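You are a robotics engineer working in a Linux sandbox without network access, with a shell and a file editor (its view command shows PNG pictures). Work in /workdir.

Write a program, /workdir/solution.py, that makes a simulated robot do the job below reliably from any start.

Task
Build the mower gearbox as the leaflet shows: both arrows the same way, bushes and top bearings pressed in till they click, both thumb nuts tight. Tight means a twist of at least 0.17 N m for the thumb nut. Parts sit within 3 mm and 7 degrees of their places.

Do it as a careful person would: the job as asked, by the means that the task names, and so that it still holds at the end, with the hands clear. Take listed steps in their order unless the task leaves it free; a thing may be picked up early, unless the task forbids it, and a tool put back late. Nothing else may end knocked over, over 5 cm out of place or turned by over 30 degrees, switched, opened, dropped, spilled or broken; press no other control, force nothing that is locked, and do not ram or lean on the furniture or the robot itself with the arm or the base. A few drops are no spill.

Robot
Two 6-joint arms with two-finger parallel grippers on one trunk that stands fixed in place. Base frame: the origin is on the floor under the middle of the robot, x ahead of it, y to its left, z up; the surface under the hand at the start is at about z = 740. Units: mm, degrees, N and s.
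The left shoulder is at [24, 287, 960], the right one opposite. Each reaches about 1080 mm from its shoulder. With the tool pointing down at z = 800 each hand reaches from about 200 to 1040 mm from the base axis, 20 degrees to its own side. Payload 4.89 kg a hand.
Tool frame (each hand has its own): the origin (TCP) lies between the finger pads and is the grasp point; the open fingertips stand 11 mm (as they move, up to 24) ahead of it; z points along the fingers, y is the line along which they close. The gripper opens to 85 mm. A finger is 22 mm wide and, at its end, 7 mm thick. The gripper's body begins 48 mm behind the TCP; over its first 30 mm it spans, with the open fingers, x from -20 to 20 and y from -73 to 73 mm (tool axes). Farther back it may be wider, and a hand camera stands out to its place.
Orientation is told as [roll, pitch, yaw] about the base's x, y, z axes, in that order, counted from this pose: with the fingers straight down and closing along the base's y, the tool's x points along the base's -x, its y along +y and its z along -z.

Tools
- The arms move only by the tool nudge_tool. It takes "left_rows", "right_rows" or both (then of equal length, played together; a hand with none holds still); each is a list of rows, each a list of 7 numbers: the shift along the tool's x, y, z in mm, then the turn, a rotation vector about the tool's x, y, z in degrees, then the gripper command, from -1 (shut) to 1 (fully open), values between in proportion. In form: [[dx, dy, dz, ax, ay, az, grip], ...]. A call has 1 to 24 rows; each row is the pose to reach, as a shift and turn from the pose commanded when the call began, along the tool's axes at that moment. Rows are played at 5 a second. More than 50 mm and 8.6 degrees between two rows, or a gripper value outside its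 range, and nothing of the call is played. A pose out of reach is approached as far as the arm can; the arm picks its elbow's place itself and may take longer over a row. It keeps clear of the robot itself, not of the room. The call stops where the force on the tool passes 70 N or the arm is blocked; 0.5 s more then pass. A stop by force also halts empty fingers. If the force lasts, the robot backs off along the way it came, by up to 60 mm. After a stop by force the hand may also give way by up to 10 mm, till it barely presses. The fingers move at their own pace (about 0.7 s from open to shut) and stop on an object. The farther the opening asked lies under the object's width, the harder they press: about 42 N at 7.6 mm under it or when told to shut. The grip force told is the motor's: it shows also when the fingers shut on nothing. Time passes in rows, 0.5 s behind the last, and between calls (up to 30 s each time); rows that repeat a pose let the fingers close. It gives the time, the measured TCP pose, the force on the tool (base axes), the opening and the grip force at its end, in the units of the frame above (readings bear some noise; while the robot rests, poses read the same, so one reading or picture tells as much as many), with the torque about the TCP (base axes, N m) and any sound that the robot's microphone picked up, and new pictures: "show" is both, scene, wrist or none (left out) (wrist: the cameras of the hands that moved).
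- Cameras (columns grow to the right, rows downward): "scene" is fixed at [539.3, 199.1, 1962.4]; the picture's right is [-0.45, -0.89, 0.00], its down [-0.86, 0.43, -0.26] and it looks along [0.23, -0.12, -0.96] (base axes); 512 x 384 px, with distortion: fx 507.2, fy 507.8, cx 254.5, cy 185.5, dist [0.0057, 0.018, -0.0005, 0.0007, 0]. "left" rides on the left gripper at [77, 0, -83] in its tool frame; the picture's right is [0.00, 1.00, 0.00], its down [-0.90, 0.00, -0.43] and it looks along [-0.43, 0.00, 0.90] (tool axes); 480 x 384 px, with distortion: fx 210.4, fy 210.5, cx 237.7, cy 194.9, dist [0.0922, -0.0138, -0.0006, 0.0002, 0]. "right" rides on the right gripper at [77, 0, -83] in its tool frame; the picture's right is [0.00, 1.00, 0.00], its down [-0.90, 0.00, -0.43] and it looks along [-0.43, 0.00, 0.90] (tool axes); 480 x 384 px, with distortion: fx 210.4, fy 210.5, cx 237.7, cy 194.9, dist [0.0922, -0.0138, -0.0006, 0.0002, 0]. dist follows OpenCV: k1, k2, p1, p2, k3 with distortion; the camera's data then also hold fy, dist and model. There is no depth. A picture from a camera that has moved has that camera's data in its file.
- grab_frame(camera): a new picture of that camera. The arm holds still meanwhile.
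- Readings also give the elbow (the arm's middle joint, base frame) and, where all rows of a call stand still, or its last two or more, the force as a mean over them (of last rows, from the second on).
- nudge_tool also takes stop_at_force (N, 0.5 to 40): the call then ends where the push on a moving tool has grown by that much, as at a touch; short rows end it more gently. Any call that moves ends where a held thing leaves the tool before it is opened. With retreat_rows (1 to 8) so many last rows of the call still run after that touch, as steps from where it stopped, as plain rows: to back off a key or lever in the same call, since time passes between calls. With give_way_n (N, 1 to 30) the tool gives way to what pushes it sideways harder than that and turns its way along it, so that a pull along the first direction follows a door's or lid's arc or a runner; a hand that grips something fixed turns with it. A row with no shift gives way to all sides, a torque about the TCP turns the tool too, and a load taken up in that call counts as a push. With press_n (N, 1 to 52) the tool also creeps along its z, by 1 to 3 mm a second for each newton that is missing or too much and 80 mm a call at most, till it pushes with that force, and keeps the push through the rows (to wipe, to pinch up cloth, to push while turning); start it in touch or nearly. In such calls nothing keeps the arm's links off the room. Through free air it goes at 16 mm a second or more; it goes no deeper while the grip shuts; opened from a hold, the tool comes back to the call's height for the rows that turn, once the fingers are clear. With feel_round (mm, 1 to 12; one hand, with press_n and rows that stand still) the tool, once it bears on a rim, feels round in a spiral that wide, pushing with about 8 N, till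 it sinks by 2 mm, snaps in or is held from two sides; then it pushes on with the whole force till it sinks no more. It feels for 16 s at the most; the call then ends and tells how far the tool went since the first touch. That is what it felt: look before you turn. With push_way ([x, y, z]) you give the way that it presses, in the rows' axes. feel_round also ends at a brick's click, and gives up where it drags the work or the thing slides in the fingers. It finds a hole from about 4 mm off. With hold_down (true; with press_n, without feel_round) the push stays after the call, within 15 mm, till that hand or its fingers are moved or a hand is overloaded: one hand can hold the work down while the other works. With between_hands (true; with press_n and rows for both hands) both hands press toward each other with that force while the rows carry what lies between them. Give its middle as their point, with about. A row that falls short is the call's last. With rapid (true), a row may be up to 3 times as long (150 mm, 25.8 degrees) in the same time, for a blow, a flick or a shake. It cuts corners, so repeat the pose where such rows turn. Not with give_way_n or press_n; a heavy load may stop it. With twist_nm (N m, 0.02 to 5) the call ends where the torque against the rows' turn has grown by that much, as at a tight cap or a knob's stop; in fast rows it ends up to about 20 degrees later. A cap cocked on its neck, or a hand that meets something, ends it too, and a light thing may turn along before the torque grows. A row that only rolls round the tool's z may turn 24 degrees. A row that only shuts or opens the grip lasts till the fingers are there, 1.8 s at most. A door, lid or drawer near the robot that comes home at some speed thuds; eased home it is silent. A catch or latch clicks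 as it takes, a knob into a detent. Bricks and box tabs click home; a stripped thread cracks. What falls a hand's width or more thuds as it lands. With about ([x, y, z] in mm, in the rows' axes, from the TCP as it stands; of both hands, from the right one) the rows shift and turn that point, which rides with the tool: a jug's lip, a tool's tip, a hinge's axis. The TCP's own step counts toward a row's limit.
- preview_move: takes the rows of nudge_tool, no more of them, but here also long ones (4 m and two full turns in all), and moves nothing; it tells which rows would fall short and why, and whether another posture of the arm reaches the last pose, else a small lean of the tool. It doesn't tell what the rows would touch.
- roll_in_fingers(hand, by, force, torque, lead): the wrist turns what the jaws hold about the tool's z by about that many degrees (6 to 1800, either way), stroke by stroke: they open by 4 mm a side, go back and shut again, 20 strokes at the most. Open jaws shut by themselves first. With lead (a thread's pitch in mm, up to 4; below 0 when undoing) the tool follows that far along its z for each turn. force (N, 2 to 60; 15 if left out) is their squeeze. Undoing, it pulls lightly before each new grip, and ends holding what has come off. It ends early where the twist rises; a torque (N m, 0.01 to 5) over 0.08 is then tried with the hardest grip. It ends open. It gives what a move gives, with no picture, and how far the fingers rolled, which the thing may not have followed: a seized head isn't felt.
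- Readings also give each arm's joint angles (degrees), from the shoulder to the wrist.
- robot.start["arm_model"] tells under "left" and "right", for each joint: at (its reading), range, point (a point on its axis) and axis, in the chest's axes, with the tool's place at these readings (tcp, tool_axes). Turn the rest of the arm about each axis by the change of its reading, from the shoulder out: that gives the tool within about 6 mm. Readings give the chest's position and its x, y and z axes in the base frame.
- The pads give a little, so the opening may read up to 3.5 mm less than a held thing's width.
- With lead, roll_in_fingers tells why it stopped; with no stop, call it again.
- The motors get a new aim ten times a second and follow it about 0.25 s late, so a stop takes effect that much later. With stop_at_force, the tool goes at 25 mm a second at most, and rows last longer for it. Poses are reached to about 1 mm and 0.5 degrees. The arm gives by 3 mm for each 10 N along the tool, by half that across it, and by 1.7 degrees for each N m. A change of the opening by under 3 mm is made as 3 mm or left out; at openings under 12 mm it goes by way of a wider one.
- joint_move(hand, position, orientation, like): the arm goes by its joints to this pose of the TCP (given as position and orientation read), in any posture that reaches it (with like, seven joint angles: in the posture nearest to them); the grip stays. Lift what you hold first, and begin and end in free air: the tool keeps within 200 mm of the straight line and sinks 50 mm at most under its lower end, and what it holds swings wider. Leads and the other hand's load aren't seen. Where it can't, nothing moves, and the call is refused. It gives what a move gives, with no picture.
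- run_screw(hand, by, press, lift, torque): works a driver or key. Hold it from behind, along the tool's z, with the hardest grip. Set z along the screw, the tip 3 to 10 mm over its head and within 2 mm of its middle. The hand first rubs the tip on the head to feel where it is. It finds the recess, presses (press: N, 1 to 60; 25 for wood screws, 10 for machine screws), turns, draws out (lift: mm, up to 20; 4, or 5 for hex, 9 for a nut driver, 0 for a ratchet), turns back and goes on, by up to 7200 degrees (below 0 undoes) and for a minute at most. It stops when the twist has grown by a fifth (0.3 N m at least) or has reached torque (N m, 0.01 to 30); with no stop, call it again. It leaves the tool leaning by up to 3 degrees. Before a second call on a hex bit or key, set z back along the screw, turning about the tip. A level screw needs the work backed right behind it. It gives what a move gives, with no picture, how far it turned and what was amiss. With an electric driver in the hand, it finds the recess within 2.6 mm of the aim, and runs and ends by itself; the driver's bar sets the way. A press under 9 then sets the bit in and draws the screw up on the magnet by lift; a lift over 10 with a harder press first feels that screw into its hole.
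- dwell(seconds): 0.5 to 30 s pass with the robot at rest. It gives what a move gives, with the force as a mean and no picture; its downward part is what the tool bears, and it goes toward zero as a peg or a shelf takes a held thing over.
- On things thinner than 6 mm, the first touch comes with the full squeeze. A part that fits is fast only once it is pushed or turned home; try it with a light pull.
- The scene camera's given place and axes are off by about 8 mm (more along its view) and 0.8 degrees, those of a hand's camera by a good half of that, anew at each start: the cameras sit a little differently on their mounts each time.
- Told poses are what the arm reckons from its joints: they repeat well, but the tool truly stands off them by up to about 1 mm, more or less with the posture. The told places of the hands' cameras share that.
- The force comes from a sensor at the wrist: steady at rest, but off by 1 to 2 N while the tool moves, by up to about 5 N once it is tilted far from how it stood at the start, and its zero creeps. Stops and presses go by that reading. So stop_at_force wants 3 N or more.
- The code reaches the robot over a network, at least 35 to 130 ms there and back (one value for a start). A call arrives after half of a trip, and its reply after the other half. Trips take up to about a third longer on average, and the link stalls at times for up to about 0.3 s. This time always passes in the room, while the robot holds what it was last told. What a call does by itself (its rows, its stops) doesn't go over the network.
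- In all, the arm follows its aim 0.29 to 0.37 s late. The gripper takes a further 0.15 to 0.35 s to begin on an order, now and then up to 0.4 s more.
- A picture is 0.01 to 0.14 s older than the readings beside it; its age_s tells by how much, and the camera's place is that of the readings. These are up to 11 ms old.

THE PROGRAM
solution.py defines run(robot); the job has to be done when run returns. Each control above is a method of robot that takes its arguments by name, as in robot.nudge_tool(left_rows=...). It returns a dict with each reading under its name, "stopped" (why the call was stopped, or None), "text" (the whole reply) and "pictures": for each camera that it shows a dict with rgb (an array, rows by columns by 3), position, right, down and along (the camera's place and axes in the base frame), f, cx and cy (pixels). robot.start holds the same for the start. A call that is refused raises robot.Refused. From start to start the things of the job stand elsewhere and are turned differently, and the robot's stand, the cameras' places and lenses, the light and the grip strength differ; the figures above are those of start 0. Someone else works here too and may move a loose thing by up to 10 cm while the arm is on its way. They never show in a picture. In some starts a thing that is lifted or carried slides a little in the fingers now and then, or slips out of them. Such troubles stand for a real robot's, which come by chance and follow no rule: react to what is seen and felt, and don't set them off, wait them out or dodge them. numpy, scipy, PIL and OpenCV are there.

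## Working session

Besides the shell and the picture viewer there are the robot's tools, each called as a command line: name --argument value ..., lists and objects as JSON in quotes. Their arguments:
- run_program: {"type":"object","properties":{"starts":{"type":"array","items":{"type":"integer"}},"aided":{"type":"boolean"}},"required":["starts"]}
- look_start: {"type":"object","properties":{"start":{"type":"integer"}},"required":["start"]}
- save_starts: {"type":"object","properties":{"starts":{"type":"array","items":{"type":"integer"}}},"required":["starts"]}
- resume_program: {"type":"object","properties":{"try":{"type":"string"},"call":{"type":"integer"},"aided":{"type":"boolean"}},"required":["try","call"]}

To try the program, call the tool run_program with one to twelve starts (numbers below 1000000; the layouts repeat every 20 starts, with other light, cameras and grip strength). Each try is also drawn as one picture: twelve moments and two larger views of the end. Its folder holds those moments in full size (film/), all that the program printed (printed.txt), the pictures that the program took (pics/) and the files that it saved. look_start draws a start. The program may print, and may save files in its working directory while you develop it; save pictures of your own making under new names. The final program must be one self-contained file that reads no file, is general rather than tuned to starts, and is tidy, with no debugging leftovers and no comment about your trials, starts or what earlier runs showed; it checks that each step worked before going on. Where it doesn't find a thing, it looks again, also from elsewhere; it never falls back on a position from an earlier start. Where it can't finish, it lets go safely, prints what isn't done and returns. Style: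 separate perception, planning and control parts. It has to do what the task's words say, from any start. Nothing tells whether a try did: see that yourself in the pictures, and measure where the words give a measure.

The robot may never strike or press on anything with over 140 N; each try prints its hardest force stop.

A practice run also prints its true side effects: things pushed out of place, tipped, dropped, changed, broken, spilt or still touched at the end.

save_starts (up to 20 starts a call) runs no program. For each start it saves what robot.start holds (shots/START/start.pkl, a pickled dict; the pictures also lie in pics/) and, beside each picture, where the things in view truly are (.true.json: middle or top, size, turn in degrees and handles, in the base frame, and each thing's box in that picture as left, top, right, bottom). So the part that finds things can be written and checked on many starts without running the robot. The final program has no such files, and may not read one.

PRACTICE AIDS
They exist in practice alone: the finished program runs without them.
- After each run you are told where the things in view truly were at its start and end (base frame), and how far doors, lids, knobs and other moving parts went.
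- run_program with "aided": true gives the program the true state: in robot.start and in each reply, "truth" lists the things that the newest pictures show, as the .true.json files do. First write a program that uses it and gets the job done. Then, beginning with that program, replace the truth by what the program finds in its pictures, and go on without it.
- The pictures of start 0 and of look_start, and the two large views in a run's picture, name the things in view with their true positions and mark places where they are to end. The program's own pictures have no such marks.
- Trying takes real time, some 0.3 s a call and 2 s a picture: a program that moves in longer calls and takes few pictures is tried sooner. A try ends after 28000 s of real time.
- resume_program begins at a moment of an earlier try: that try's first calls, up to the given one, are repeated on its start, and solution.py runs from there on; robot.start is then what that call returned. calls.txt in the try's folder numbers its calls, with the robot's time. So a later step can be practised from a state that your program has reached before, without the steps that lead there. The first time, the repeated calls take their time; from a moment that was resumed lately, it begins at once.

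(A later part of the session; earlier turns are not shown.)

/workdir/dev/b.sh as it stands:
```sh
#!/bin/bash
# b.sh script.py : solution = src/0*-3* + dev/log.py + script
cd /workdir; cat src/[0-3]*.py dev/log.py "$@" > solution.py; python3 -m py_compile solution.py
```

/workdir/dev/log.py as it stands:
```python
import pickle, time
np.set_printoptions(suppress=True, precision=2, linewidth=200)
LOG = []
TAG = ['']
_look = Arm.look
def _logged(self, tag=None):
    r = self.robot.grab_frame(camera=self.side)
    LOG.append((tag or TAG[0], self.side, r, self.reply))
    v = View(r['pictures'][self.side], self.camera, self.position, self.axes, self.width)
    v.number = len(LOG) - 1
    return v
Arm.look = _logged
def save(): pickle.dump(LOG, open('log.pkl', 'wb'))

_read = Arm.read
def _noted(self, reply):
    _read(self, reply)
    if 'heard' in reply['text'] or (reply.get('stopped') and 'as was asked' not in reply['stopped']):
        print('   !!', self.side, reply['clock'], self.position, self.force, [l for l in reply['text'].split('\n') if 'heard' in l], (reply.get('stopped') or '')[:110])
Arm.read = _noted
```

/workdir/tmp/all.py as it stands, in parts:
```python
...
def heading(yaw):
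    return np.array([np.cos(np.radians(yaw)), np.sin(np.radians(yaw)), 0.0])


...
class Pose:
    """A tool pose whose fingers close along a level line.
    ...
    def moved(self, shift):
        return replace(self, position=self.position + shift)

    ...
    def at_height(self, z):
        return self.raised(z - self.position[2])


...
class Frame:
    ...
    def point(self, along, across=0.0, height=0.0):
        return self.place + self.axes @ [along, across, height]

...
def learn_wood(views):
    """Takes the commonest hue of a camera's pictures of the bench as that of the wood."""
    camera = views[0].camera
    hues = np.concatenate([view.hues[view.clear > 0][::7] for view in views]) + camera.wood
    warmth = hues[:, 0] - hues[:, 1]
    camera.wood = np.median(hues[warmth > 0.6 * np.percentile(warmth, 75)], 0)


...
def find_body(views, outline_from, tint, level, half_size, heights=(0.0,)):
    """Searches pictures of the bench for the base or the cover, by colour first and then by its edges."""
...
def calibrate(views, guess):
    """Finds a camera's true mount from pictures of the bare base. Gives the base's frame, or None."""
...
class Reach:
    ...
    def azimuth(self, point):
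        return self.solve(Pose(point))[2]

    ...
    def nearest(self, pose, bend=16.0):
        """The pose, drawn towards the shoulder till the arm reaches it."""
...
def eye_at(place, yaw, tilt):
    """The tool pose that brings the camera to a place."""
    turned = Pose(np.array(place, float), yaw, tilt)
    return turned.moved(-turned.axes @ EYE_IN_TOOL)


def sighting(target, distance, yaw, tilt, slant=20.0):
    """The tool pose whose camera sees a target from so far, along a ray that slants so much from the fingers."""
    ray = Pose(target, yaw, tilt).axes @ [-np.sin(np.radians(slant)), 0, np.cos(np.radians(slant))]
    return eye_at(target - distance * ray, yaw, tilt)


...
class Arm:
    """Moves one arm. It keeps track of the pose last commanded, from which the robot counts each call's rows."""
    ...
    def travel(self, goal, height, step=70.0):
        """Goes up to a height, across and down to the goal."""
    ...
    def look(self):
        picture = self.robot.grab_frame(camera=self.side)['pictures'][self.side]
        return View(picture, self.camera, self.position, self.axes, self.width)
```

```bash
cd /workdir; cut -c1-175 runs/019_start0/printed.txt | head -62
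```

```text
PICK thumb nut [695.03  26.77 740.3 ] 0.53
closed     [695.1  26.6 768.9] tip 4.5 F [-0.6  0.8  1.2] M [-0.11, -0.12, 0.0] w 24.0   t 763.8
lifted     [694.8  26.7 798.7] tip 34.3 F [-0.9  0.8 -1.2] M [-0.13, -0.12, -0.01] w 24.0   t 765.3
   held [ 0.07 -0.17 28.6 ] seen off [ 0.18 -0.13  0.  ] 0.78 46
TOP [802.03 -26.65 758.91] 97.98 0.81 143
touch      [790.3  58.8 850.1] tip 85.7 F [-0.8  0.8  1.4] M [-0.13, -0.11, 0.0] w 24.0 d): the force on the tool changed by as mu  t 776.8
roll       [790.9  59.4 846.8] tip 83.2 F [-1.2  0.4  0.2] M [-0.07, -0.16, -0.01] w 35.5   t 843.4
0]]
fingers rolled: 1150.0
strokes: 7 [0.8, -0.6, -130.3]
roll       [790.1  58.4 843. ] tip 79.4 F [-0.8  0.4  0.5] M [-0.09, -0.1, 0.0] w 35.5   t 909.4
0]]
fingers rolled: 900.0
strokes: 6 [0.7, -0.5, -131.3]
   !! right 934.5 [790.3  58.4 842.9] [-0.7  0.6  0.4] [] the twist at the wrist rose to the torque asked for
roll       [790.3  58.4 842.9] tip 79.3 F [-0.7  0.6  0.4] M [-0.11, -0.09, 0.0] w 35.5 to the torque asked for  t 934.5
0]]
fingers rolled: 126.0
strokes: 3
stopped: the twist at the wrist rose to the torque asked for [-0.4, -0.7, -30.1]
grip       [790.2  58.2 843. ] tip 78.5 F [-0.1  1.1  0.4] M [-0.2, -0.08, 0.0] w 23.5   t 936.4
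twist      [790.2  58.3 843. ] tip 78.5 F [-0.8  0.1  0.2] M [0.0, -0.1, 0.38] w 23.5   t 937.6
[0.1, -0.7, -30.8]
PICK top bearing [ 736.18 -237.33  740.3 ] 0.97
closed     [ 734.9 -237.5  773. ] tip 8.6 F [-0.1  0.5  1. ] M [-0.09, 0.0, 0.0] w 24.7   t 950.1
lifted     [ 736.3 -237.2  803.8] tip 39.4 F [-1.   0.1 -0.1] M [-0.03, -0.12, 0.0] w 24.7   t 951.7
   held [-0.35 -1.39 32.69] seen off [-0.34  1.5   0.  ] 0.85 82
TOP [802.09 -26.44 758.96] 98.06 0.81 155
in 4       [808.1 -69.5 851.3] tip 86.9 F [-0.4  0.5  0.1] M [-0.11, -0.06, 0.02] w 24.7   t 960.4
in 1       [808.3 -69.6 847.5] tip 83.1 F [-0.6  0.2  0.3] M [-0.05, -0.09, 0.0] w 24.7   t 961.6
in -2      [808.2 -69.7 845.4] tip 81.0 F [0.  0.5 0.3] M [-0.09, -0.01, 0.01] w 24.7   t 962.6
in -5      [808.4 -69.7 842.3] tip 77.9 F [-0.2  0.   0.5] M [-0.02, -0.04, 0.01] w 24.7   t 963.8
in -8      [808.4 -69.4 841.4] tip 77.0 F [-0.7 -0.3  4.4] M [-0.01, -0.03, 0.01] w 24.7   t 965.0
touch      [808.2 -69.5 848.6] tip 83.9 F [-0.7  0.2  1.5] M [-0.06, -0.09, -0.01] w 12.5 ): the force on the tool changed by as muc  t 973.2
press 15   [808.6 -69.3 848.3] tip 83.6 F [-3.  -0.6 14.8] M [-0.12, 0.0, -0.02] w 12.7   t 975.3
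   !! right 977.3 [808.5 -69.  847.2] [-5.1 -2.  24.7] ['heard: snap'] 
press 25   [808.5 -69.  847.2] tip 82.5 F [-5.1 -2.  24.7] M [-0.07, 0.18, 0.01] w 13.2  ['heard: snap'] t 977.3
PICK top bearing [ 614.21 -169.9   740.3 ] 0.97
closed     [ 613.9 -170.2  772.6] tip 8.2 F [-0.5  0.5  0.9] M [-0.06, -0.08, -0.01] w 24.5   t 988.5
lifted     [ 614.1 -170.2  802.7] tip 38.3 F [-0.7  0.3 -0.2] M [-0.07, -0.11, 0.0] w 24.5   t 990.2
   held [-0.26  0.24 32.3 ] seen off [-0.38 -0.    0.  ] 0.86 82
TOP [802.12 -26.45 759.01] 98.07 0.8 153
in 4       [802.5 -26.7 851.2] tip 86.8 F [-0.6 -0.3  1.3] M [-0.05, -0.11, -0.01] w 24.5   t 998.8
in 1       [802.2 -26.7 847.7] tip 83.3 F [-0.3 -0.2  0.7] M [-0.06, -0.07, 0.0] w 24.5   t 1000.0
in -2      [802.3 -26.9 844.8] tip 80.4 F [-0.3 -0.2  0.5] M [-0.02, -0.05, -0.01] w 24.5   t 1001.2
in -5      [802.5 -26.8 841.8] tip 77.4 F [-0.5  0.3  0.4] M [-0.06, -0.08, 0.0] w 24.5   t 1002.4
in -8      [802.8 -26.7 840.9] tip 76.5 F [-1.2  0.   3.8] M [-0.07, -0.1, 0.0] w 24.5   t 1003.6
in -10     [803.  -26.7 840.8] tip 76.4 F [-2.3 -0.3  8.8] M [-0.09, -0.07, -0.01] w 24.5   t 1004.6
touch      [802.3 -26.6 848.5] tip 83.8 F [-0.2  0.3  0.3] M [-0.05, -0.04, 0.0] w 13.2 ): the force on the tool changed by as muc  t 1013.7
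press 15   [802.5 -26.5 848.1] tip 83.4 F [-3.8 -1.1 14.7] M [-0.12, 0.03, 0.0] w 13.7   t 1015.7
   !! right 1017.7 [802.5 -26.4 847.1] [-5.9 -2.7 25.9] ['heard: snap'] 
press 25   [802.5 -26.4 847.1] tip 82.4 F [-5.9 -2.7 25.9] M [-0.05, 0.09, 0.0] w 13.9  ['heard: snap'] t 1017.7
PICK top bearing [951.3   57.64 740.3 ] 0.94
closed     [937.5  56.5 775.1] tip 10.7 F [-1.2  0.5 -0.5] M [-0.07, -0.18, -0.09] w 0.0   t 1028.7
lifted     [937.7  56.5 804.5] tip 40.1 F [-0.8  0.2 -1.2] M [-0.04, -0.19, -0.06] w 0.0   t 1030.2
   held [-9.32  0.26 36.27] seen off [ 6.11 -2.82  4.46] 0.1 4
PICK top bearing [693.6 -98.8 740.3] 0.0
closed     [693.3 -98.9 773.1] tip 8.7 F [-0.7  0.1  0.4] M [-0.05, -0.1, -0.01] w 0.0   t 1050.2
lifted     [693.4 -99.  803.3] tip 38.9 F [-0.7  0.2 -0.3] M [-0.07, -0.09, -0.01] w 0.0   t 1051.7
   held [ 0.1  0.3 32.8] seen off [-5.4  -2.41  0.01] 0.0 0
TOP [803.75 -37.99 759.21] 98.03 0.55 101
in 24      [798.3   4.7 871.1] tip 106.7 F [-0.4 -0.1  0.5] M [-0.03, -0.06, 0.0] w 0.0   t 1060.9
```

```bash
cd /workdir
cat > dev/c3.py <<'E'
def survey_poses(arm):
    ys = (560, 380, 200, 20) if arm.side == 'left' else (-520, -340, -160)
    near = [eye_at([690, y, 990], 0, -10) for y in ys]
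    far = [eye_at([890, y, 990], arm.reach.azimuth(np.array([850., y, 900])) + 160 * arm.outward, -25) for y in ys[::-1]]
    return [arm.reach.nearest(q, 20) for q in near + far]
def calib_poses(arm, C):
    az = arm.reach.azimuth(C); out = []
    for roll, side in ((-155, 1), (-155, -1), (-80, -1), (-80, 1), (0, 1), (0, -1), (80, -1), (80, 1), (155, 1), (155, -1)):
        yaw = az + arm.outward * roll
        tilt = -20 if abs(roll) > 100 else 0
        q = sighting(C, 230, yaw, tilt, 22).moved(70 * side * heading(yaw + 90))
        out.append(arm.reach.nearest(q.at_height(max(q.position[2], 880)), 22))
    return out[::-1]
def run(robot):
    arms = {h: Arm(robot, h) for h in ('left', 'right')}
    park = lambda a: a.travel(Pose(np.array([560., 520 * a.outward, 1000])), 882)
    park(arms['left']); base = None; views = {}
    for h in ('right', 'left'):
        a = arms[h]; views[h] = []
        for q in survey_poses(a): a.travel(q, 882); views[h].append(a.look('survey'))
        learn_wood(views[h])
        if h == 'right': park(a)
    base = find_body(views['left'] + views['right'], base_outline, greyness, 12, (122, 50), (-12., -6., 0., 6., 12.))
    for h in ('left', 'right'):
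        a = arms[h]; vs = []
        for q in calib_poses(a, base.point(-6, 0, 18) * [1, 1, 0] + [0, 0, 758]): a.travel(q, 882); vs.append(a.look('calib'))
        b = calibrate(vs, base); print(h, b and (b.place, round(b.yaw, 2)), a.camera.error)
        park(a)
    save()
E
dev/b.sh dev/c3.py
```

```text
(no output)
```

run_program --starts '[21,22,23,24,25,26,29,30,32,33,36,39]' --aided true

```text
start 21: the program ran to its end; ended at 86 s after 72 calls; force stops 0; side effects: none; picture: runs/020_start21/film.png
truly, at the start (base frame, mm): gearbox base middle [816.0, -38.0, 783.0], turned -87.0 degrees; long shaft middle [1012.0, 208.0, 793.0], turned -68.0 degrees; short shaft middle [1027.0, 171.0, 783.0], turned -68.0 degrees; short shaft middle [1042.0, 134.0, 783.0], turned -68.0 degrees; gear spacer middle [911.0, 318.0, 746.0], turned -6.0 degrees; large gear middle [688.0, 194.0, 752.0], turned -9.0 degrees; double gear middle [778.0, 267.0, 756.0], turned -11.0 degrees; small gear middle [816.0, 192.0, 750.0], turned 176.0 degrees; gearbox cover middle [812.0, -408.0, 768.0], turned 66.0 degrees; hollow dowel middle [998.0, -23.0, 751.0], turned -93.0 degrees; hollow dowel middle [706.0, -75.0, 751.0], turned 30.0 degrees; belt pulley middle [852.0, -239.0, 751.0], turned -13.0 degrees; bronze bush middle [846.0, 257.0, 749.0], turned -21.0 degrees; bronze bush middle [899.0, 49.0, 749.0], turned -100.0 degrees; bronze bush middle [698.0, 26.0, 749.0], turned 49.0 degrees; top bearing middle [703.0, -114.0, 748.0], turned 18.0 degrees
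truly, at the end (base frame, mm): gearbox base middle [816.0, -38.0, 783.0], turned -87.0 degrees; long shaft middle [1012.0, 208.0, 793.0], turned -68.0 degrees; short shaft middle [1027.0, 171.0, 783.0], turned -68.0 degrees; short shaft middle [1042.0, 134.0, 783.0], turned -68.0 degrees; gear spacer middle [911.0, 318.0, 746.0], turned -6.0 degrees; large gear middle [688.0, 194.0, 752.0], turned -9.0 degrees; double gear middle [778.0, 267.0, 756.0], turned -11.0 degrees; small gear middle [816.0, 192.0, 750.0], turned 176.0 degrees; gearbox cover middle [812.0, -408.0, 768.0], turned 66.0 degrees; hollow dowel middle [998.0, -23.0, 751.0], turned -93.0 degrees; hollow dowel middle [706.0, -75.0, 751.0], turned 30.0 degrees; belt pulley middle [852.0, -239.0, 751.0], turned -13.0 degrees; bronze bush middle [846.0, 257.0, 749.0], turned -21.0 degrees; bronze bush middle [899.0, 49.0, 749.0], turned -100.0 degrees; bronze bush middle [698.0, 26.0, 749.0], turned 49.0 degrees; top bearing middle [703.0, -114.0, 748.0], turned 18.0 degrees
left (array([816.16, -31.77, 739.35]), np.float64(92.62)) [-5.3   2.15  6.82 -0.21  0.21 -0.19]
right (array([815.42, -32.51, 740.51]), np.float64(92.6)) [-1.41  1.71 14.51  0.31 -0.23  0.06]

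start 22: the program ran to its end; ended at 82 s after 72 calls; force stops 0; side effects: none; picture: runs/020_start22/film.png
truly, at the start (base frame, mm): gearbox base middle [932.0, -42.0, 783.0], turned 62.0 degrees; long shaft middle [930.0, 230.0, 793.0], turned -97.0 degrees; short shaft middle [925.0, 190.0, 783.0], turned -97.0 degrees; short shaft middle [920.0, 151.0, 783.0], turned -97.0 degrees; gear spacer middle [860.0, 245.0, 746.0], turned -55.0 degrees; large gear middle [689.0, 237.0, 752.0], turned 73.0 degrees; double gear middle [1046.0, 270.0, 756.0], turned -92.0 degrees; small gear middle [801.0, 184.0, 750.0], turned -154.0 degrees; gearbox cover middle [949.0, -367.0, 768.0], turned -67.0 degrees; hollow dowel middle [637.0, 117.0, 751.0], turned -95.0 degrees; hollow dowel middle [794.0, -22.0, 751.0], turned 149.0 degrees; belt pulley middle [738.0, -460.0, 751.0], turned 23.0 degrees; bronze bush middle [806.0, 262.0, 749.0], turned 129.0 degrees; bronze bush middle [794.0, 400.0, 749.0], turned 129.0 degrees; bronze bush middle [768.0, 326.0, 749.0], turned 63.0 degrees; top bearing middle [783.0, 74.0, 748.0], turned 149.0 degrees
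truly, at the end (base frame, mm): gearbox base middle [932.0, -42.0, 783.0], turned 62.0 degrees; long shaft middle [930.0, 230.0, 793.0], turned -97.0 degrees; short shaft middle [925.0, 190.0, 783.0], turned -97.0 degrees; short shaft middle [920.0, 151.0, 783.0], turned -97.0 degrees; gear spacer middle [860.0, 245.0, 746.0], turned -55.0 degrees; large gear middle [689.0, 237.0, 752.0], turned 73.0 degrees; double gear middle [1046.0, 270.0, 756.0], turned -92.0 degrees; small gear middle [801.0, 184.0, 750.0], turned -154.0 degrees; gearbox cover middle [949.0, -367.0, 768.0], turned -67.0 degrees; hollow dowel middle [637.0, 117.0, 751.0], turned -95.0 degrees; hollow dowel middle [794.0, -22.0, 751.0], turned 149.0 degrees; belt pulley middle [738.0, -460.0, 751.0], turned 23.0 degrees; bronze bush middle [806.0, 262.0, 749.0], turned 129.0 degrees; bronze bush middle [794.0, 400.0, 749.0], turned 129.0 degrees; bronze bush middle [768.0, 326.0, 749.0], turned 63.0 degrees; top bearing middle [783.0, 74.0, 748.0], turned 149.0 degrees
left (array([930.54, -45.5 , 739.74]), np.float64(241.95)) [ 2.2   0.92 -0.61 -0.2   0.08 -0.28]
right (array([929.54, -47.35, 739.91]), np.float64(241.86)) [ 1.78 -1.97 11.38 -0.29 -0.02 -0.64]

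start 23: the program ran to its end; ended at 80 s after 72 calls; force stops 0; side effects: none; picture: runs/020_start23/film.png
truly, at the start (base frame, mm): gearbox base middle [844.0, -40.0, 783.0], turned -95.0 degrees; long shaft middle [941.0, 252.0, 793.0], turned -95.0 degrees; short shaft middle [938.0, 212.0, 783.0], turned -95.0 degrees; short shaft middle [934.0, 172.0, 783.0], turned -95.0 degrees; gear spacer middle [895.0, 331.0, 746.0], turned 146.0 degrees; large gear middle [687.0, 43.0, 752.0], turned -5.0 degrees; double gear middle [747.0, 241.0, 756.0], turned -25.0 degrees; small gear middle [843.0, 311.0, 750.0], turned 65.0 degrees; gearbox cover middle [927.0, -311.0, 768.0], turned -90.0 degrees; hollow dowel middle [750.0, 41.0, 751.0], turned -47.0 degrees; hollow dowel middle [873.0, 236.0, 751.0], turned 37.0 degrees; belt pulley middle [715.0, -130.0, 751.0], turned 5.0 degrees; bronze bush middle [817.0, 179.0, 749.0], turned 97.0 degrees; bronze bush middle [941.0, 19.0, 749.0], turned 13.0 degrees; bronze bush middle [668.0, -62.0, 749.0], turned 175.0 degrees; top bearing middle [725.0, -362.0, 748.0], turned -62.0 degrees
truly, at the end (base frame, mm): gearbox base middle [844.0, -40.0, 783.0], turned -95.0 degrees; long shaft middle [941.0, 252.0, 793.0], turned -95.0 degrees; short shaft middle [938.0, 212.0, 783.0], turned -95.0 degrees; short shaft middle [934.0, 172.0, 783.0], turned -95.0 degrees; gear spacer middle [895.0, 331.0, 746.0], turned 146.0 degrees; large gear middle [687.0, 43.0, 752.0], turned -5.0 degrees; double gear middle [747.0, 241.0, 756.0], turned -25.0 degrees; small gear middle [843.0, 311.0, 750.0], turned 65.0 degrees; gearbox cover middle [927.0, -311.0, 768.0], turned -90.0 degrees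; hollow dowel middle [750.0, 41.0, 751.0], turned -47.0 degrees; hollow dowel middle [873.0, 236.0, 751.0], turned 37.0 degrees; belt pulley middle [715.0, -130.0, 751.0], turned 5.0 degrees; bronze bush middle [817.0, 179.0, 749.0], turned 97.0 degrees; bronze bush middle [941.0, 19.0, 749.0], turned 13.0 degrees; bronze bush middle [668.0, -62.0, 749.0], turned 175.0 degrees; top bearing middle [725.0, -362.0, 748.0], turned -62.0 degrees
left (array([843.35, -34.43, 739.56]), np.float64(85.01)) [  1.77  -3.92 -10.11  -0.38   0.31  -0.29]
right None [0. 0. 0. 0. 0. 0.]

start 24: the program ran to its end; ended at 83 s after 72 calls; force stops 0; side effects: none; picture: runs/020_start24/film.png
truly, at the start (base frame, mm): gearbox base middle [898.0, -29.0, 783.0], turned -123.0 degrees; long shaft middle [895.0, 229.0, 793.0], turned -80.0 degrees; short shaft middle [902.0, 190.0, 783.0], turned -80.0 degrees; short shaft middle [909.0, 151.0, 783.0], turned -80.0 degrees; gear spacer middle [739.0, 326.0, 746.0], turned 49.0 degrees; large gear middle [718.0, -8.0, 752.0], turned -106.0 degrees; double gear middle [773.0, 248.0, 756.0], turned -157.0 degrees; small gear middle [817.0, 341.0, 750.0], turned 176.0 degrees; gearbox cover middle [867.0, -327.0, 768.0], turned -1.0 degrees; hollow dowel middle [610.0, 67.0, 751.0], turned 111.0 degrees; hollow dowel middle [933.0, 286.0, 751.0], turned -121.0 degrees; belt pulley middle [719.0, -416.0, 751.0], turned -100.0 degrees; bronze bush middle [991.0, 310.0, 749.0], turned 129.0 degrees; bronze bush middle [741.0, 446.0, 749.0], turned 53.0 degrees; bronze bush middle [665.0, 75.0, 749.0], turned -54.0 degrees; top bearing middle [654.0, -401.0, 748.0], turned 104.0 degrees
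truly, at the end (base frame, mm): gearbox base middle [898.0, -29.0, 783.0], turned -123.0 degrees; long shaft middle [895.0, 229.0, 793.0], turned -80.0 degrees; short shaft middle [902.0, 190.0, 783.0], turned -80.0 degrees; short shaft middle [909.0, 151.0, 783.0], turned -80.0 degrees; gear spacer middle [739.0, 326.0, 746.0], turned 49.0 degrees; large gear middle [718.0, -8.0, 752.0], turned -106.0 degrees; double gear middle [773.0, 248.0, 756.0], turned -157.0 degrees; small gear middle [817.0, 341.0, 750.0], turned 176.0 degrees; gearbox cover middle [867.0, -327.0, 768.0], turned -1.0 degrees; hollow dowel middle [933.0, 286.0, 751.0], turned -121.0 degrees; belt pulley middle [719.0, -416.0, 751.0], turned -100.0 degrees; bronze bush middle [991.0, 310.0, 749.0], turned 129.0 degrees; bronze bush middle [741.0, 446.0, 749.0], turned 53.0 degrees; bronze bush middle [665.0, 75.0, 749.0], turned -54.0 degrees; top bearing middle [654.0, -401.0, 748.0], turned 104.0 degrees; top bearing middle [791.0, -244.0, 748.0], turned 114.0 degrees
left (array([901.24, -24.37, 739.87]), np.float64(56.61)) [  0.02  -0.75 -13.61   0.02  -0.44  -0.48]
right (array([901.04, -24.43, 740.16]), np.float64(56.62)) [ 0.08 -3.69  7.01 -0.04 -0.24  0.06]

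start 25: the program ran to its end; ended at 83 s after 72 calls; force stops 0; side effects: none; picture: runs/020_start25/film.png
truly, at the start (base frame, mm): gearbox base middle [814.0, -8.0, 783.0], turned 179.0 degrees; long shaft middle [920.0, 190.0, 793.0], turned -90.0 degrees; short shaft middle [920.0, 150.0, 783.0], turned -90.0 degrees; short shaft middle [920.0, 110.0, 783.0], turned -90.0 degrees; gear spacer middle [995.0, 64.0, 746.0], turned -126.0 degrees; large gear middle [973.0, 315.0, 752.0], turned -176.0 degrees; double gear middle [720.0, 319.0, 756.0], turned 128.0 degrees; small gear middle [1007.0, 165.0, 750.0], turned 40.0 degrees; gearbox cover middle [828.0, -316.0, 768.0], turned 92.0 degrees; hollow dowel middle [859.0, -106.0, 751.0], turned -15.0 degrees; hollow dowel middle [907.0, -196.0, 751.0], turned 40.0 degrees; belt pulley middle [747.0, -539.0, 751.0], turned 74.0 degrees; bronze bush middle [677.0, -245.0, 749.0], turned 151.0 degrees; bronze bush middle [894.0, 274.0, 749.0], turned 79.0 degrees; bronze bush middle [744.0, 96.0, 749.0], turned 70.0 degrees; top bearing middle [929.0, -254.0, 748.0], turned -19.0 degrees
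truly, at the end (base frame, mm): gearbox base middle [814.0, -8.0, 783.0], turned 179.0 degrees; long shaft middle [920.0, 190.0, 793.0], turned -90.0 degrees; short shaft middle [920.0, 150.0, 783.0], turned -90.0 degrees; short shaft middle [920.0, 110.0, 783.0], turned -90.0 degrees; gear spacer middle [995.0, 64.0, 746.0], turned -126.0 degrees; large gear middle [973.0, 315.0, 752.0], turned -176.0 degrees; double gear middle [720.0, 319.0, 756.0], turned 128.0 degrees; small gear middle [1007.0, 165.0, 750.0], turned 40.0 degrees; gearbox cover middle [828.0, -316.0, 768.0], turned 92.0 degrees; hollow dowel middle [859.0, -106.0, 751.0], turned -15.0 degrees; hollow dowel middle [907.0, -196.0, 751.0], turned 40.0 degrees; belt pulley middle [747.0, -539.0, 751.0], turned 74.0 degrees; bronze bush middle [677.0, -245.0, 749.0], turned 151.0 degrees; bronze bush middle [894.0, 274.0, 749.0], turned 79.0 degrees; bronze bush middle [744.0, 96.0, 749.0], turned 70.0 degrees; top bearing middle [929.0, -254.0, 748.0], turned -19.0 degrees
left (array([819.69,  -7.68, 739.47]), np.float64(-0.58)) [ 3.13 -0.71  1.39 -0.15 -0.25  0.68]
right (array([820.24,  -7.2 , 740.41]), np.float64(-0.61)) [ 3.33  2.46  9.21  0.18 -0.06  0.31]

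start 26: the program ran to its end; ended at 88 s after 72 calls; force stops 0; side effects: none; picture: runs/020_start26/film.png
truly, at the start (base frame, mm): gearbox base middle [838.0, -52.0, 783.0], turned -79.0 degrees; long shaft middle [955.0, 204.0, 793.0], turned -118.0 degrees; short shaft middle [936.0, 169.0, 783.0], turned -118.0 degrees; short shaft middle [918.0, 133.0, 783.0], turned -118.0 degrees; gear spacer middle [866.0, 319.0, 746.0], turned -118.0 degrees; large gear middle [722.0, 378.0, 752.0], turned -86.0 degrees; double gear middle [888.0, 400.0, 756.0], turned -97.0 degrees; small gear middle [639.0, 282.0, 750.0], turned 118.0 degrees; gearbox cover middle [933.0, -335.0, 768.0], turned 115.0 degrees; hollow dowel middle [806.0, 219.0, 751.0], turned -22.0 degrees; hollow dowel middle [976.0, -45.0, 751.0], turned 76.0 degrees; belt pulley middle [692.0, -54.0, 751.0], turned 64.0 degrees; bronze bush middle [733.0, 223.0, 749.0], turned -163.0 degrees; bronze bush middle [983.0, -112.0, 749.0], turned 142.0 degrees; bronze bush middle [621.0, 86.0, 749.0], turned 105.0 degrees; top bearing middle [696.0, -168.0, 748.0], turned -24.0 degrees
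truly, at the end (base frame, mm): gearbox base middle [838.0, -52.0, 783.0], turned -79.0 degrees; long shaft middle [955.0, 204.0, 793.0], turned -118.0 degrees; short shaft middle [936.0, 169.0, 783.0], turned -118.0 degrees; short shaft middle [918.0, 133.0, 783.0], turned -118.0 degrees; gear spacer middle [866.0, 319.0, 746.0], turned -118.0 degrees; large gear middle [722.0, 378.0, 752.0], turned -86.0 degrees; double gear middle [888.0, 400.0, 756.0], turned -97.0 degrees; small gear middle [639.0, 282.0, 750.0], turned 118.0 degrees; gearbox cover middle [933.0, -335.0, 768.0], turned 115.0 degrees; hollow dowel middle [806.0, 219.0, 751.0], turned -22.0 degrees; hollow dowel middle [976.0, -45.0, 751.0], turned 76.0 degrees; belt pulley middle [692.0, -54.0, 751.0], turned 64.0 degrees; bronze bush middle [733.0, 223.0, 749.0], turned -163.0 degrees; bronze bush middle [983.0, -112.0, 749.0], turned 142.0 degrees; bronze bush middle [621.0, 86.0, 749.0], turned 105.0 degrees; top bearing middle [696.0, -168.0, 748.0], turned -24.0 degrees
left None [0. 0. 0. 0. 0. 0.]
right (array([836.78, -45.16, 740.42]), np.float64(101.49)) [ 0.07 -2.29  3.55  0.19  0.09  0.14]

start 29: the program ran to its end; ended at 80 s after 72 calls; force stops 0; side effects: none; picture: runs/020_start29/film.png
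truly, at the start (base frame, mm): gearbox base middle [819.0, -157.0, 783.0], turned -176.0 degrees; long shaft middle [824.0, 90.0, 793.0], turned -71.0 degrees; short shaft middle [837.0, 53.0, 783.0], turned -71.0 degrees; short shaft middle [850.0, 15.0, 783.0], turned -71.0 degrees; gear spacer middle [740.0, 33.0, 746.0], turned -143.0 degrees; large gear middle [936.0, 138.0, 752.0], turned -86.0 degrees; double gear middle [636.0, 257.0, 756.0], turned -78.0 degrees; small gear middle [726.0, 150.0, 750.0], turned -110.0 degrees; gearbox cover middle [967.0, -412.0, 768.0], turned -78.0 degrees; hollow dowel middle [729.0, -247.0, 751.0], turned 97.0 degrees; hollow dowel middle [891.0, -43.0, 751.0], turned 167.0 degrees; belt pulley middle [689.0, -334.0, 751.0], turned -68.0 degrees; bronze bush middle [703.0, -43.0, 749.0], turned -90.0 degrees; bronze bush middle [835.0, 169.0, 749.0], turned 41.0 degrees; bronze bush middle [711.0, 348.0, 749.0], turned -84.0 degrees; top bearing middle [982.0, -65.0, 748.0], turned -145.0 degrees
truly, at the end (base frame, mm): gearbox base middle [819.0, -157.0, 783.0], turned -176.0 degrees; long shaft middle [824.0, 90.0, 793.0], turned -71.0 degrees; short shaft middle [837.0, 53.0, 783.0], turned -71.0 degrees; short shaft middle [850.0, 15.0, 783.0], turned -71.0 degrees; gear spacer middle [740.0, 33.0, 746.0], turned -143.0 degrees; large gear middle [936.0, 138.0, 752.0], turned -86.0 degrees; double gear middle [636.0, 257.0, 756.0], turned -78.0 degrees; small gear middle [726.0, 150.0, 750.0], turned -110.0 degrees; gearbox cover middle [967.0, -412.0, 768.0], turned -78.0 degrees; hollow dowel middle [729.0, -247.0, 751.0], turned 97.0 degrees; hollow dowel middle [891.0, -43.0, 751.0], turned 167.0 degrees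; belt pulley middle [689.0, -334.0, 751.0], turned -68.0 degrees; bronze bush middle [703.0, -43.0, 749.0], turned -90.0 degrees; bronze bush middle [835.0, 169.0, 749.0], turned 41.0 degrees; bronze bush middle [711.0, 348.0, 749.0], turned -84.0 degrees; top bearing middle [982.0, -65.0, 748.0], turned -145.0 degrees
left (array([ 824.69, -156.29,  739.51]), np.float64(3.83)) [ 5.11  1.28 -4.06  0.44 -0.45  0.3 ]
right (array([ 824.61, -156.46,  740.25]), np.float64(3.87)) [-3.04 -3.27  1.97 -0.02  0.03  0.33]

start 30: the program ran to its end; ended at 80 s after 72 calls; force stops 0; side effects: none; picture: runs/020_start30/film.png
truly, at the start (base frame, mm): gearbox base middle [832.0, 83.0, 783.0], turned -87.0 degrees; long shaft middle [902.0, 388.0, 793.0], turned -91.0 degrees; short shaft middle [901.0, 348.0, 783.0], turned -91.0 degrees; short shaft middle [900.0, 308.0, 783.0], turned -91.0 degrees; gear spacer middle [612.0, 300.0, 746.0], turned -76.0 degrees; large gear middle [958.0, 191.0, 752.0], turned 13.0 degrees; double gear middle [719.0, 453.0, 756.0], turned 115.0 degrees; small gear middle [726.0, 564.0, 750.0], turned -42.0 degrees; gearbox cover middle [948.0, -2.0, 768.0], turned 92.0 degrees; hollow dowel middle [858.0, 481.0, 751.0], turned -83.0 degrees; hollow dowel middle [714.0, 73.0, 751.0], turned 18.0 degrees; belt pulley middle [664.0, -239.0, 751.0], turned -113.0 degrees; bronze bush middle [652.0, 263.0, 749.0], turned 130.0 degrees; bronze bush middle [646.0, 149.0, 749.0], turned -34.0 degrees; bronze bush middle [718.0, 33.0, 749.0], turned -178.0 degrees; top bearing middle [655.0, -158.0, 748.0], turned -174.0 degrees
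truly, at the end (base frame, mm): gearbox base middle [832.0, 83.0, 783.0], turned -87.0 degrees; long shaft middle [902.0, 388.0, 793.0], turned -91.0 degrees; short shaft middle [901.0, 348.0, 783.0], turned -91.0 degrees; short shaft middle [900.0, 308.0, 783.0], turned -91.0 degrees; gear spacer middle [612.0, 300.0, 746.0], turned -76.0 degrees; large gear middle [958.0, 191.0, 752.0], turned 13.0 degrees; double gear middle [719.0, 453.0, 756.0], turned 115.0 degrees; small gear middle [726.0, 564.0, 750.0], turned -42.0 degrees; gearbox cover middle [948.0, -2.0, 768.0], turned 92.0 degrees; hollow dowel middle [858.0, 481.0, 751.0], turned -83.0 degrees; hollow dowel middle [714.0, 73.0, 751.0], turned 18.0 degrees; belt pulley middle [664.0, -239.0, 751.0], turned -113.0 degrees; bronze bush middle [652.0, 263.0, 749.0], turned 130.0 degrees; bronze bush middle [646.0, 149.0, 749.0], turned -34.0 degrees; bronze bush middle [718.0, 33.0, 749.0], turned -178.0 degrees; top bearing middle [655.0, -158.0, 748.0], turned -174.0 degrees
left (array([832.  ,  87.73, 740.04]), np.float64(92.79)) [ 3.17 -2.4  -6.21 -0.32  0.31 -0.26]
right (array([831.99,  88.19, 740.8 ]), np.float64(92.83)) [ 1.78  1.09  3.36 -0.08 -0.35 -0.31]

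start 32: the program ran to its end; ended at 84 s after 72 calls; force stops 0; side effects: none; picture: runs/020_start32/film.png
truly, at the start (base frame, mm): gearbox base middle [912.0, -39.0, 783.0], turned -41.0 degrees; long shaft middle [921.0, 330.0, 793.0], turned -62.0 degrees; short shaft middle [940.0, 295.0, 783.0], turned -62.0 degrees; short shaft middle [958.0, 259.0, 783.0], turned -62.0 degrees; gear spacer middle [643.0, 419.0, 746.0], turned 99.0 degrees; large gear middle [821.0, 359.0, 752.0], turned 38.0 degrees; double gear middle [654.0, 103.0, 756.0], turned -164.0 degrees; small gear middle [734.0, 375.0, 750.0], turned -105.0 degrees; gearbox cover middle [940.0, -348.0, 768.0], turned 126.0 degrees; hollow dowel middle [770.0, 166.0, 751.0], turned -114.0 degrees; hollow dowel middle [764.0, 252.0, 751.0], turned 133.0 degrees; belt pulley middle [749.0, -490.0, 751.0], turned 171.0 degrees; bronze bush middle [732.0, -38.0, 749.0], turned 95.0 degrees; bronze bush middle [812.0, 190.0, 749.0], turned 7.0 degrees; bronze bush middle [715.0, 225.0, 749.0], turned -89.0 degrees; top bearing middle [658.0, -128.0, 748.0], turned 59.0 degrees
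truly, at the end (base frame, mm): gearbox base middle [912.0, -39.0, 783.0], turned -41.0 degrees; long shaft middle [921.0, 330.0, 793.0], turned -62.0 degrees; short shaft middle [940.0, 295.0, 783.0], turned -62.0 degrees; short shaft middle [958.0, 259.0, 783.0], turned -62.0 degrees; gear spacer middle [643.0, 419.0, 746.0], turned 99.0 degrees; large gear middle [821.0, 359.0, 752.0], turned 38.0 degrees; double gear middle [654.0, 103.0, 756.0], turned -164.0 degrees; small gear middle [734.0, 375.0, 750.0], turned -105.0 degrees; gearbox cover middle [940.0, -348.0, 768.0], turned 126.0 degrees; hollow dowel middle [770.0, 166.0, 751.0], turned -114.0 degrees; hollow dowel middle [764.0, 252.0, 751.0], turned 133.0 degrees; belt pulley middle [749.0, -490.0, 751.0], turned 171.0 degrees; bronze bush middle [732.0, -38.0, 749.0], turned 95.0 degrees; bronze bush middle [812.0, 190.0, 749.0], turned 7.0 degrees; bronze bush middle [715.0, 225.0, 749.0], turned -89.0 degrees; top bearing middle [658.0, -128.0, 748.0], turned 59.0 degrees
left (array([907.94, -34.99, 739.54]), np.float64(139.4)) [-0.64  1.83 -0.01  0.12  0.14  0.4 ]
right (array([907.46, -36.23, 740.17]), np.float64(139.37)) [-2.76  0.43 -7.85 -0.13  0.08  0.24]

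start 33: the program ran to its end; ended at 81 s after 72 calls; force stops 0; side effects: none; picture: runs/020_start33/film.png
truly, at the start (base frame, mm): gearbox base middle [760.0, -94.0, 783.0], turned 88.0 degrees; long shaft middle [874.0, 190.0, 793.0], turned -110.0 degrees; short shaft middle [861.0, 152.0, 783.0], turned -110.0 degrees; short shaft middle [847.0, 115.0, 783.0], turned -110.0 degrees; gear spacer middle [632.0, 384.0, 746.0], turned 59.0 degrees; large gear middle [747.0, 87.0, 752.0], turned -157.0 degrees; double gear middle [759.0, 326.0, 756.0], turned -38.0 degrees; small gear middle [849.0, 363.0, 750.0], turned 46.0 degrees; gearbox cover middle [922.0, -415.0, 768.0], turned 26.0 degrees; hollow dowel middle [937.0, 304.0, 751.0], turned -145.0 degrees; hollow dowel middle [1007.0, -43.0, 751.0], turned 27.0 degrees; belt pulley middle [683.0, -473.0, 751.0], turned -61.0 degrees; bronze bush middle [942.0, 223.0, 749.0], turned -152.0 degrees; bronze bush middle [659.0, 321.0, 749.0], turned -118.0 degrees; bronze bush middle [1001.0, 78.0, 749.0], turned -61.0 degrees; top bearing middle [891.0, -143.0, 748.0], turned -124.0 degrees
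truly, at the end (base frame, mm): gearbox base middle [760.0, -94.0, 783.0], turned 88.0 degrees; long shaft middle [874.0, 190.0, 793.0], turned -110.0 degrees; short shaft middle [861.0, 152.0, 783.0], turned -110.0 degrees; short shaft middle [847.0, 115.0, 783.0], turned -110.0 degrees; gear spacer middle [632.0, 384.0, 746.0], turned 59.0 degrees; large gear middle [747.0, 87.0, 752.0], turned -157.0 degrees; double gear middle [759.0, 326.0, 756.0], turned -38.0 degrees; small gear middle [849.0, 363.0, 750.0], turned 46.0 degrees; gearbox cover middle [922.0, -415.0, 768.0], turned 26.0 degrees; hollow dowel middle [937.0, 304.0, 751.0], turned -145.0 degrees; hollow dowel middle [1007.0, -43.0, 751.0], turned 27.0 degrees; belt pulley middle [683.0, -473.0, 751.0], turned -61.0 degrees; bronze bush middle [942.0, 223.0, 749.0], turned -152.0 degrees; bronze bush middle [659.0, 321.0, 749.0], turned -118.0 degrees; bronze bush middle [1001.0, 78.0, 749.0], turned -61.0 degrees; top bearing middle [891.0, -143.0, 748.0], turned -124.0 degrees
left (array([ 758.65, -101.09,  739.89]), np.float64(267.55)) [-0.39 -1.49 -1.68  0.72 -0.3  -0.57]
right (array([759.61, -99.79, 740.05]), np.float64(267.62)) [-2.43 -3.69 -5.59 -0.67 -0.27  0.14]

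start 36: the program ran to its end; ended at 85 s after 72 calls; force stops 0; side effects: none; picture: runs/020_start36/film.png
truly, at the start (base frame, mm): gearbox base middle [857.0, -84.0, 783.0], turned 135.0 degrees; long shaft middle [927.0, 283.0, 793.0], turned -83.0 degrees; short shaft middle [932.0, 243.0, 783.0], turned -83.0 degrees; short shaft middle [937.0, 204.0, 783.0], turned -83.0 degrees; gear spacer middle [828.0, 213.0, 746.0], turned -10.0 degrees; large gear middle [708.0, 145.0, 752.0], turned -15.0 degrees; double gear middle [667.0, 49.0, 756.0], turned -130.0 degrees; small gear middle [680.0, 382.0, 750.0], turned 56.0 degrees; gearbox cover middle [846.0, -346.0, 768.0], turned 61.0 degrees; hollow dowel middle [957.0, 112.0, 751.0], turned 142.0 degrees; hollow dowel middle [669.0, 330.0, 751.0], turned 148.0 degrees; belt pulley middle [684.0, -269.0, 751.0], turned 63.0 degrees; bronze bush middle [885.0, 110.0, 749.0], turned 64.0 degrees; bronze bush middle [769.0, 356.0, 749.0], turned 117.0 degrees; bronze bush middle [823.0, 125.0, 749.0], turned 6.0 degrees; top bearing middle [1013.0, -61.0, 748.0], turned 58.0 degrees
truly, at the end (base frame, mm): gearbox base middle [857.0, -84.0, 783.0], turned 135.0 degrees; long shaft middle [927.0, 283.0, 793.0], turned -83.0 degrees; short shaft middle [932.0, 243.0, 783.0], turned -83.0 degrees; short shaft middle [937.0, 204.0, 783.0], turned -83.0 degrees; gear spacer middle [828.0, 213.0, 746.0], turned -10.0 degrees; large gear middle [708.0, 145.0, 752.0], turned -15.0 degrees; double gear middle [667.0, 49.0, 756.0], turned -130.0 degrees; small gear middle [680.0, 382.0, 750.0], turned 56.0 degrees; gearbox cover middle [846.0, -346.0, 768.0], turned 61.0 degrees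; hollow dowel middle [957.0, 112.0, 751.0], turned 142.0 degrees; hollow dowel middle [669.0, 330.0, 751.0], turned 148.0 degrees; belt pulley middle [684.0, -269.0, 751.0], turned 63.0 degrees; bronze bush middle [885.0, 110.0, 749.0], turned 64.0 degrees; bronze bush middle [769.0, 356.0, 749.0], turned 117.0 degrees; bronze bush middle [823.0, 125.0, 749.0], turned 6.0 degrees; top bearing middle [1013.0, -61.0, 748.0], turned 58.0 degrees
left (array([861.28, -89.06, 740.08]), np.float64(314.64)) [ 4.06  1.8  -7.53  0.14  0.1  -0.44]
right (array([861.3 , -88.36, 739.97]), np.float64(314.65)) [ 4.81  0.82  2.   -0.16 -0.54  0.35]

start 39: the program ran to its end; ended at 81 s after 72 calls; force stops 0; side effects: none; picture: runs/020_start39/film.png
truly, at the start (base frame, mm): gearbox base middle [862.0, -3.0, 783.0], turned 172.0 degrees; long shaft middle [817.0, 271.0, 793.0], turned -68.0 degrees; short shaft middle [832.0, 233.0, 783.0], turned -68.0 degrees; short shaft middle [846.0, 196.0, 783.0], turned -68.0 degrees; gear spacer middle [958.0, 274.0, 746.0], turned -66.0 degrees; large gear middle [728.0, 335.0, 752.0], turned -73.0 degrees; double gear middle [692.0, 508.0, 756.0], turned 174.0 degrees; small gear middle [884.0, 465.0, 750.0], turned 174.0 degrees; gearbox cover middle [998.0, -250.0, 768.0], turned -20.0 degrees; hollow dowel middle [677.0, 409.0, 751.0], turned -98.0 degrees; hollow dowel middle [794.0, 127.0, 751.0], turned 77.0 degrees; belt pulley middle [752.0, -395.0, 751.0], turned 177.0 degrees; bronze bush middle [915.0, 143.0, 749.0], turned 152.0 degrees; bronze bush middle [944.0, 221.0, 749.0], turned -80.0 degrees; bronze bush middle [875.0, 353.0, 749.0], turned -66.0 degrees; top bearing middle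 [828.0, -227.0, 748.0], turned -30.0 degrees
truly, at the end (base frame, mm): gearbox base middle [862.0, -3.0, 783.0], turned 172.0 degrees; long shaft middle [817.0, 271.0, 793.0], turned -68.0 degrees; short shaft middle [832.0, 233.0, 783.0], turned -68.0 degrees; short shaft middle [846.0, 196.0, 783.0], turned -68.0 degrees; gear spacer middle [958.0, 274.0, 746.0], turned -66.0 degrees; large gear middle [728.0, 335.0, 752.0], turned -73.0 degrees; double gear middle [692.0, 508.0, 756.0], turned 174.0 degrees; small gear middle [884.0, 465.0, 750.0], turned 174.0 degrees; gearbox cover middle [998.0, -250.0, 768.0], turned -20.0 degrees; hollow dowel middle [677.0, 409.0, 751.0], turned -98.0 degrees; hollow dowel middle [794.0, 127.0, 751.0], turned 77.0 degrees; belt pulley middle [752.0, -395.0, 751.0], turned 177.0 degrees; bronze bush middle [915.0, 143.0, 749.0], turned 152.0 degrees; bronze bush middle [944.0, 221.0, 749.0], turned -80.0 degrees; bronze bush middle [875.0, 353.0, 749.0], turned -66.0 degrees; top bearing middle [828.0, -227.0, 748.0], turned -30.0 degrees
left (array([868.05,  -3.22, 739.76]), np.float64(351.68)) [ 3.76 -2.06  5.85  0.2  -0.01  0.17]
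right None [0. 0. 0. 0. 0. 0.]
```

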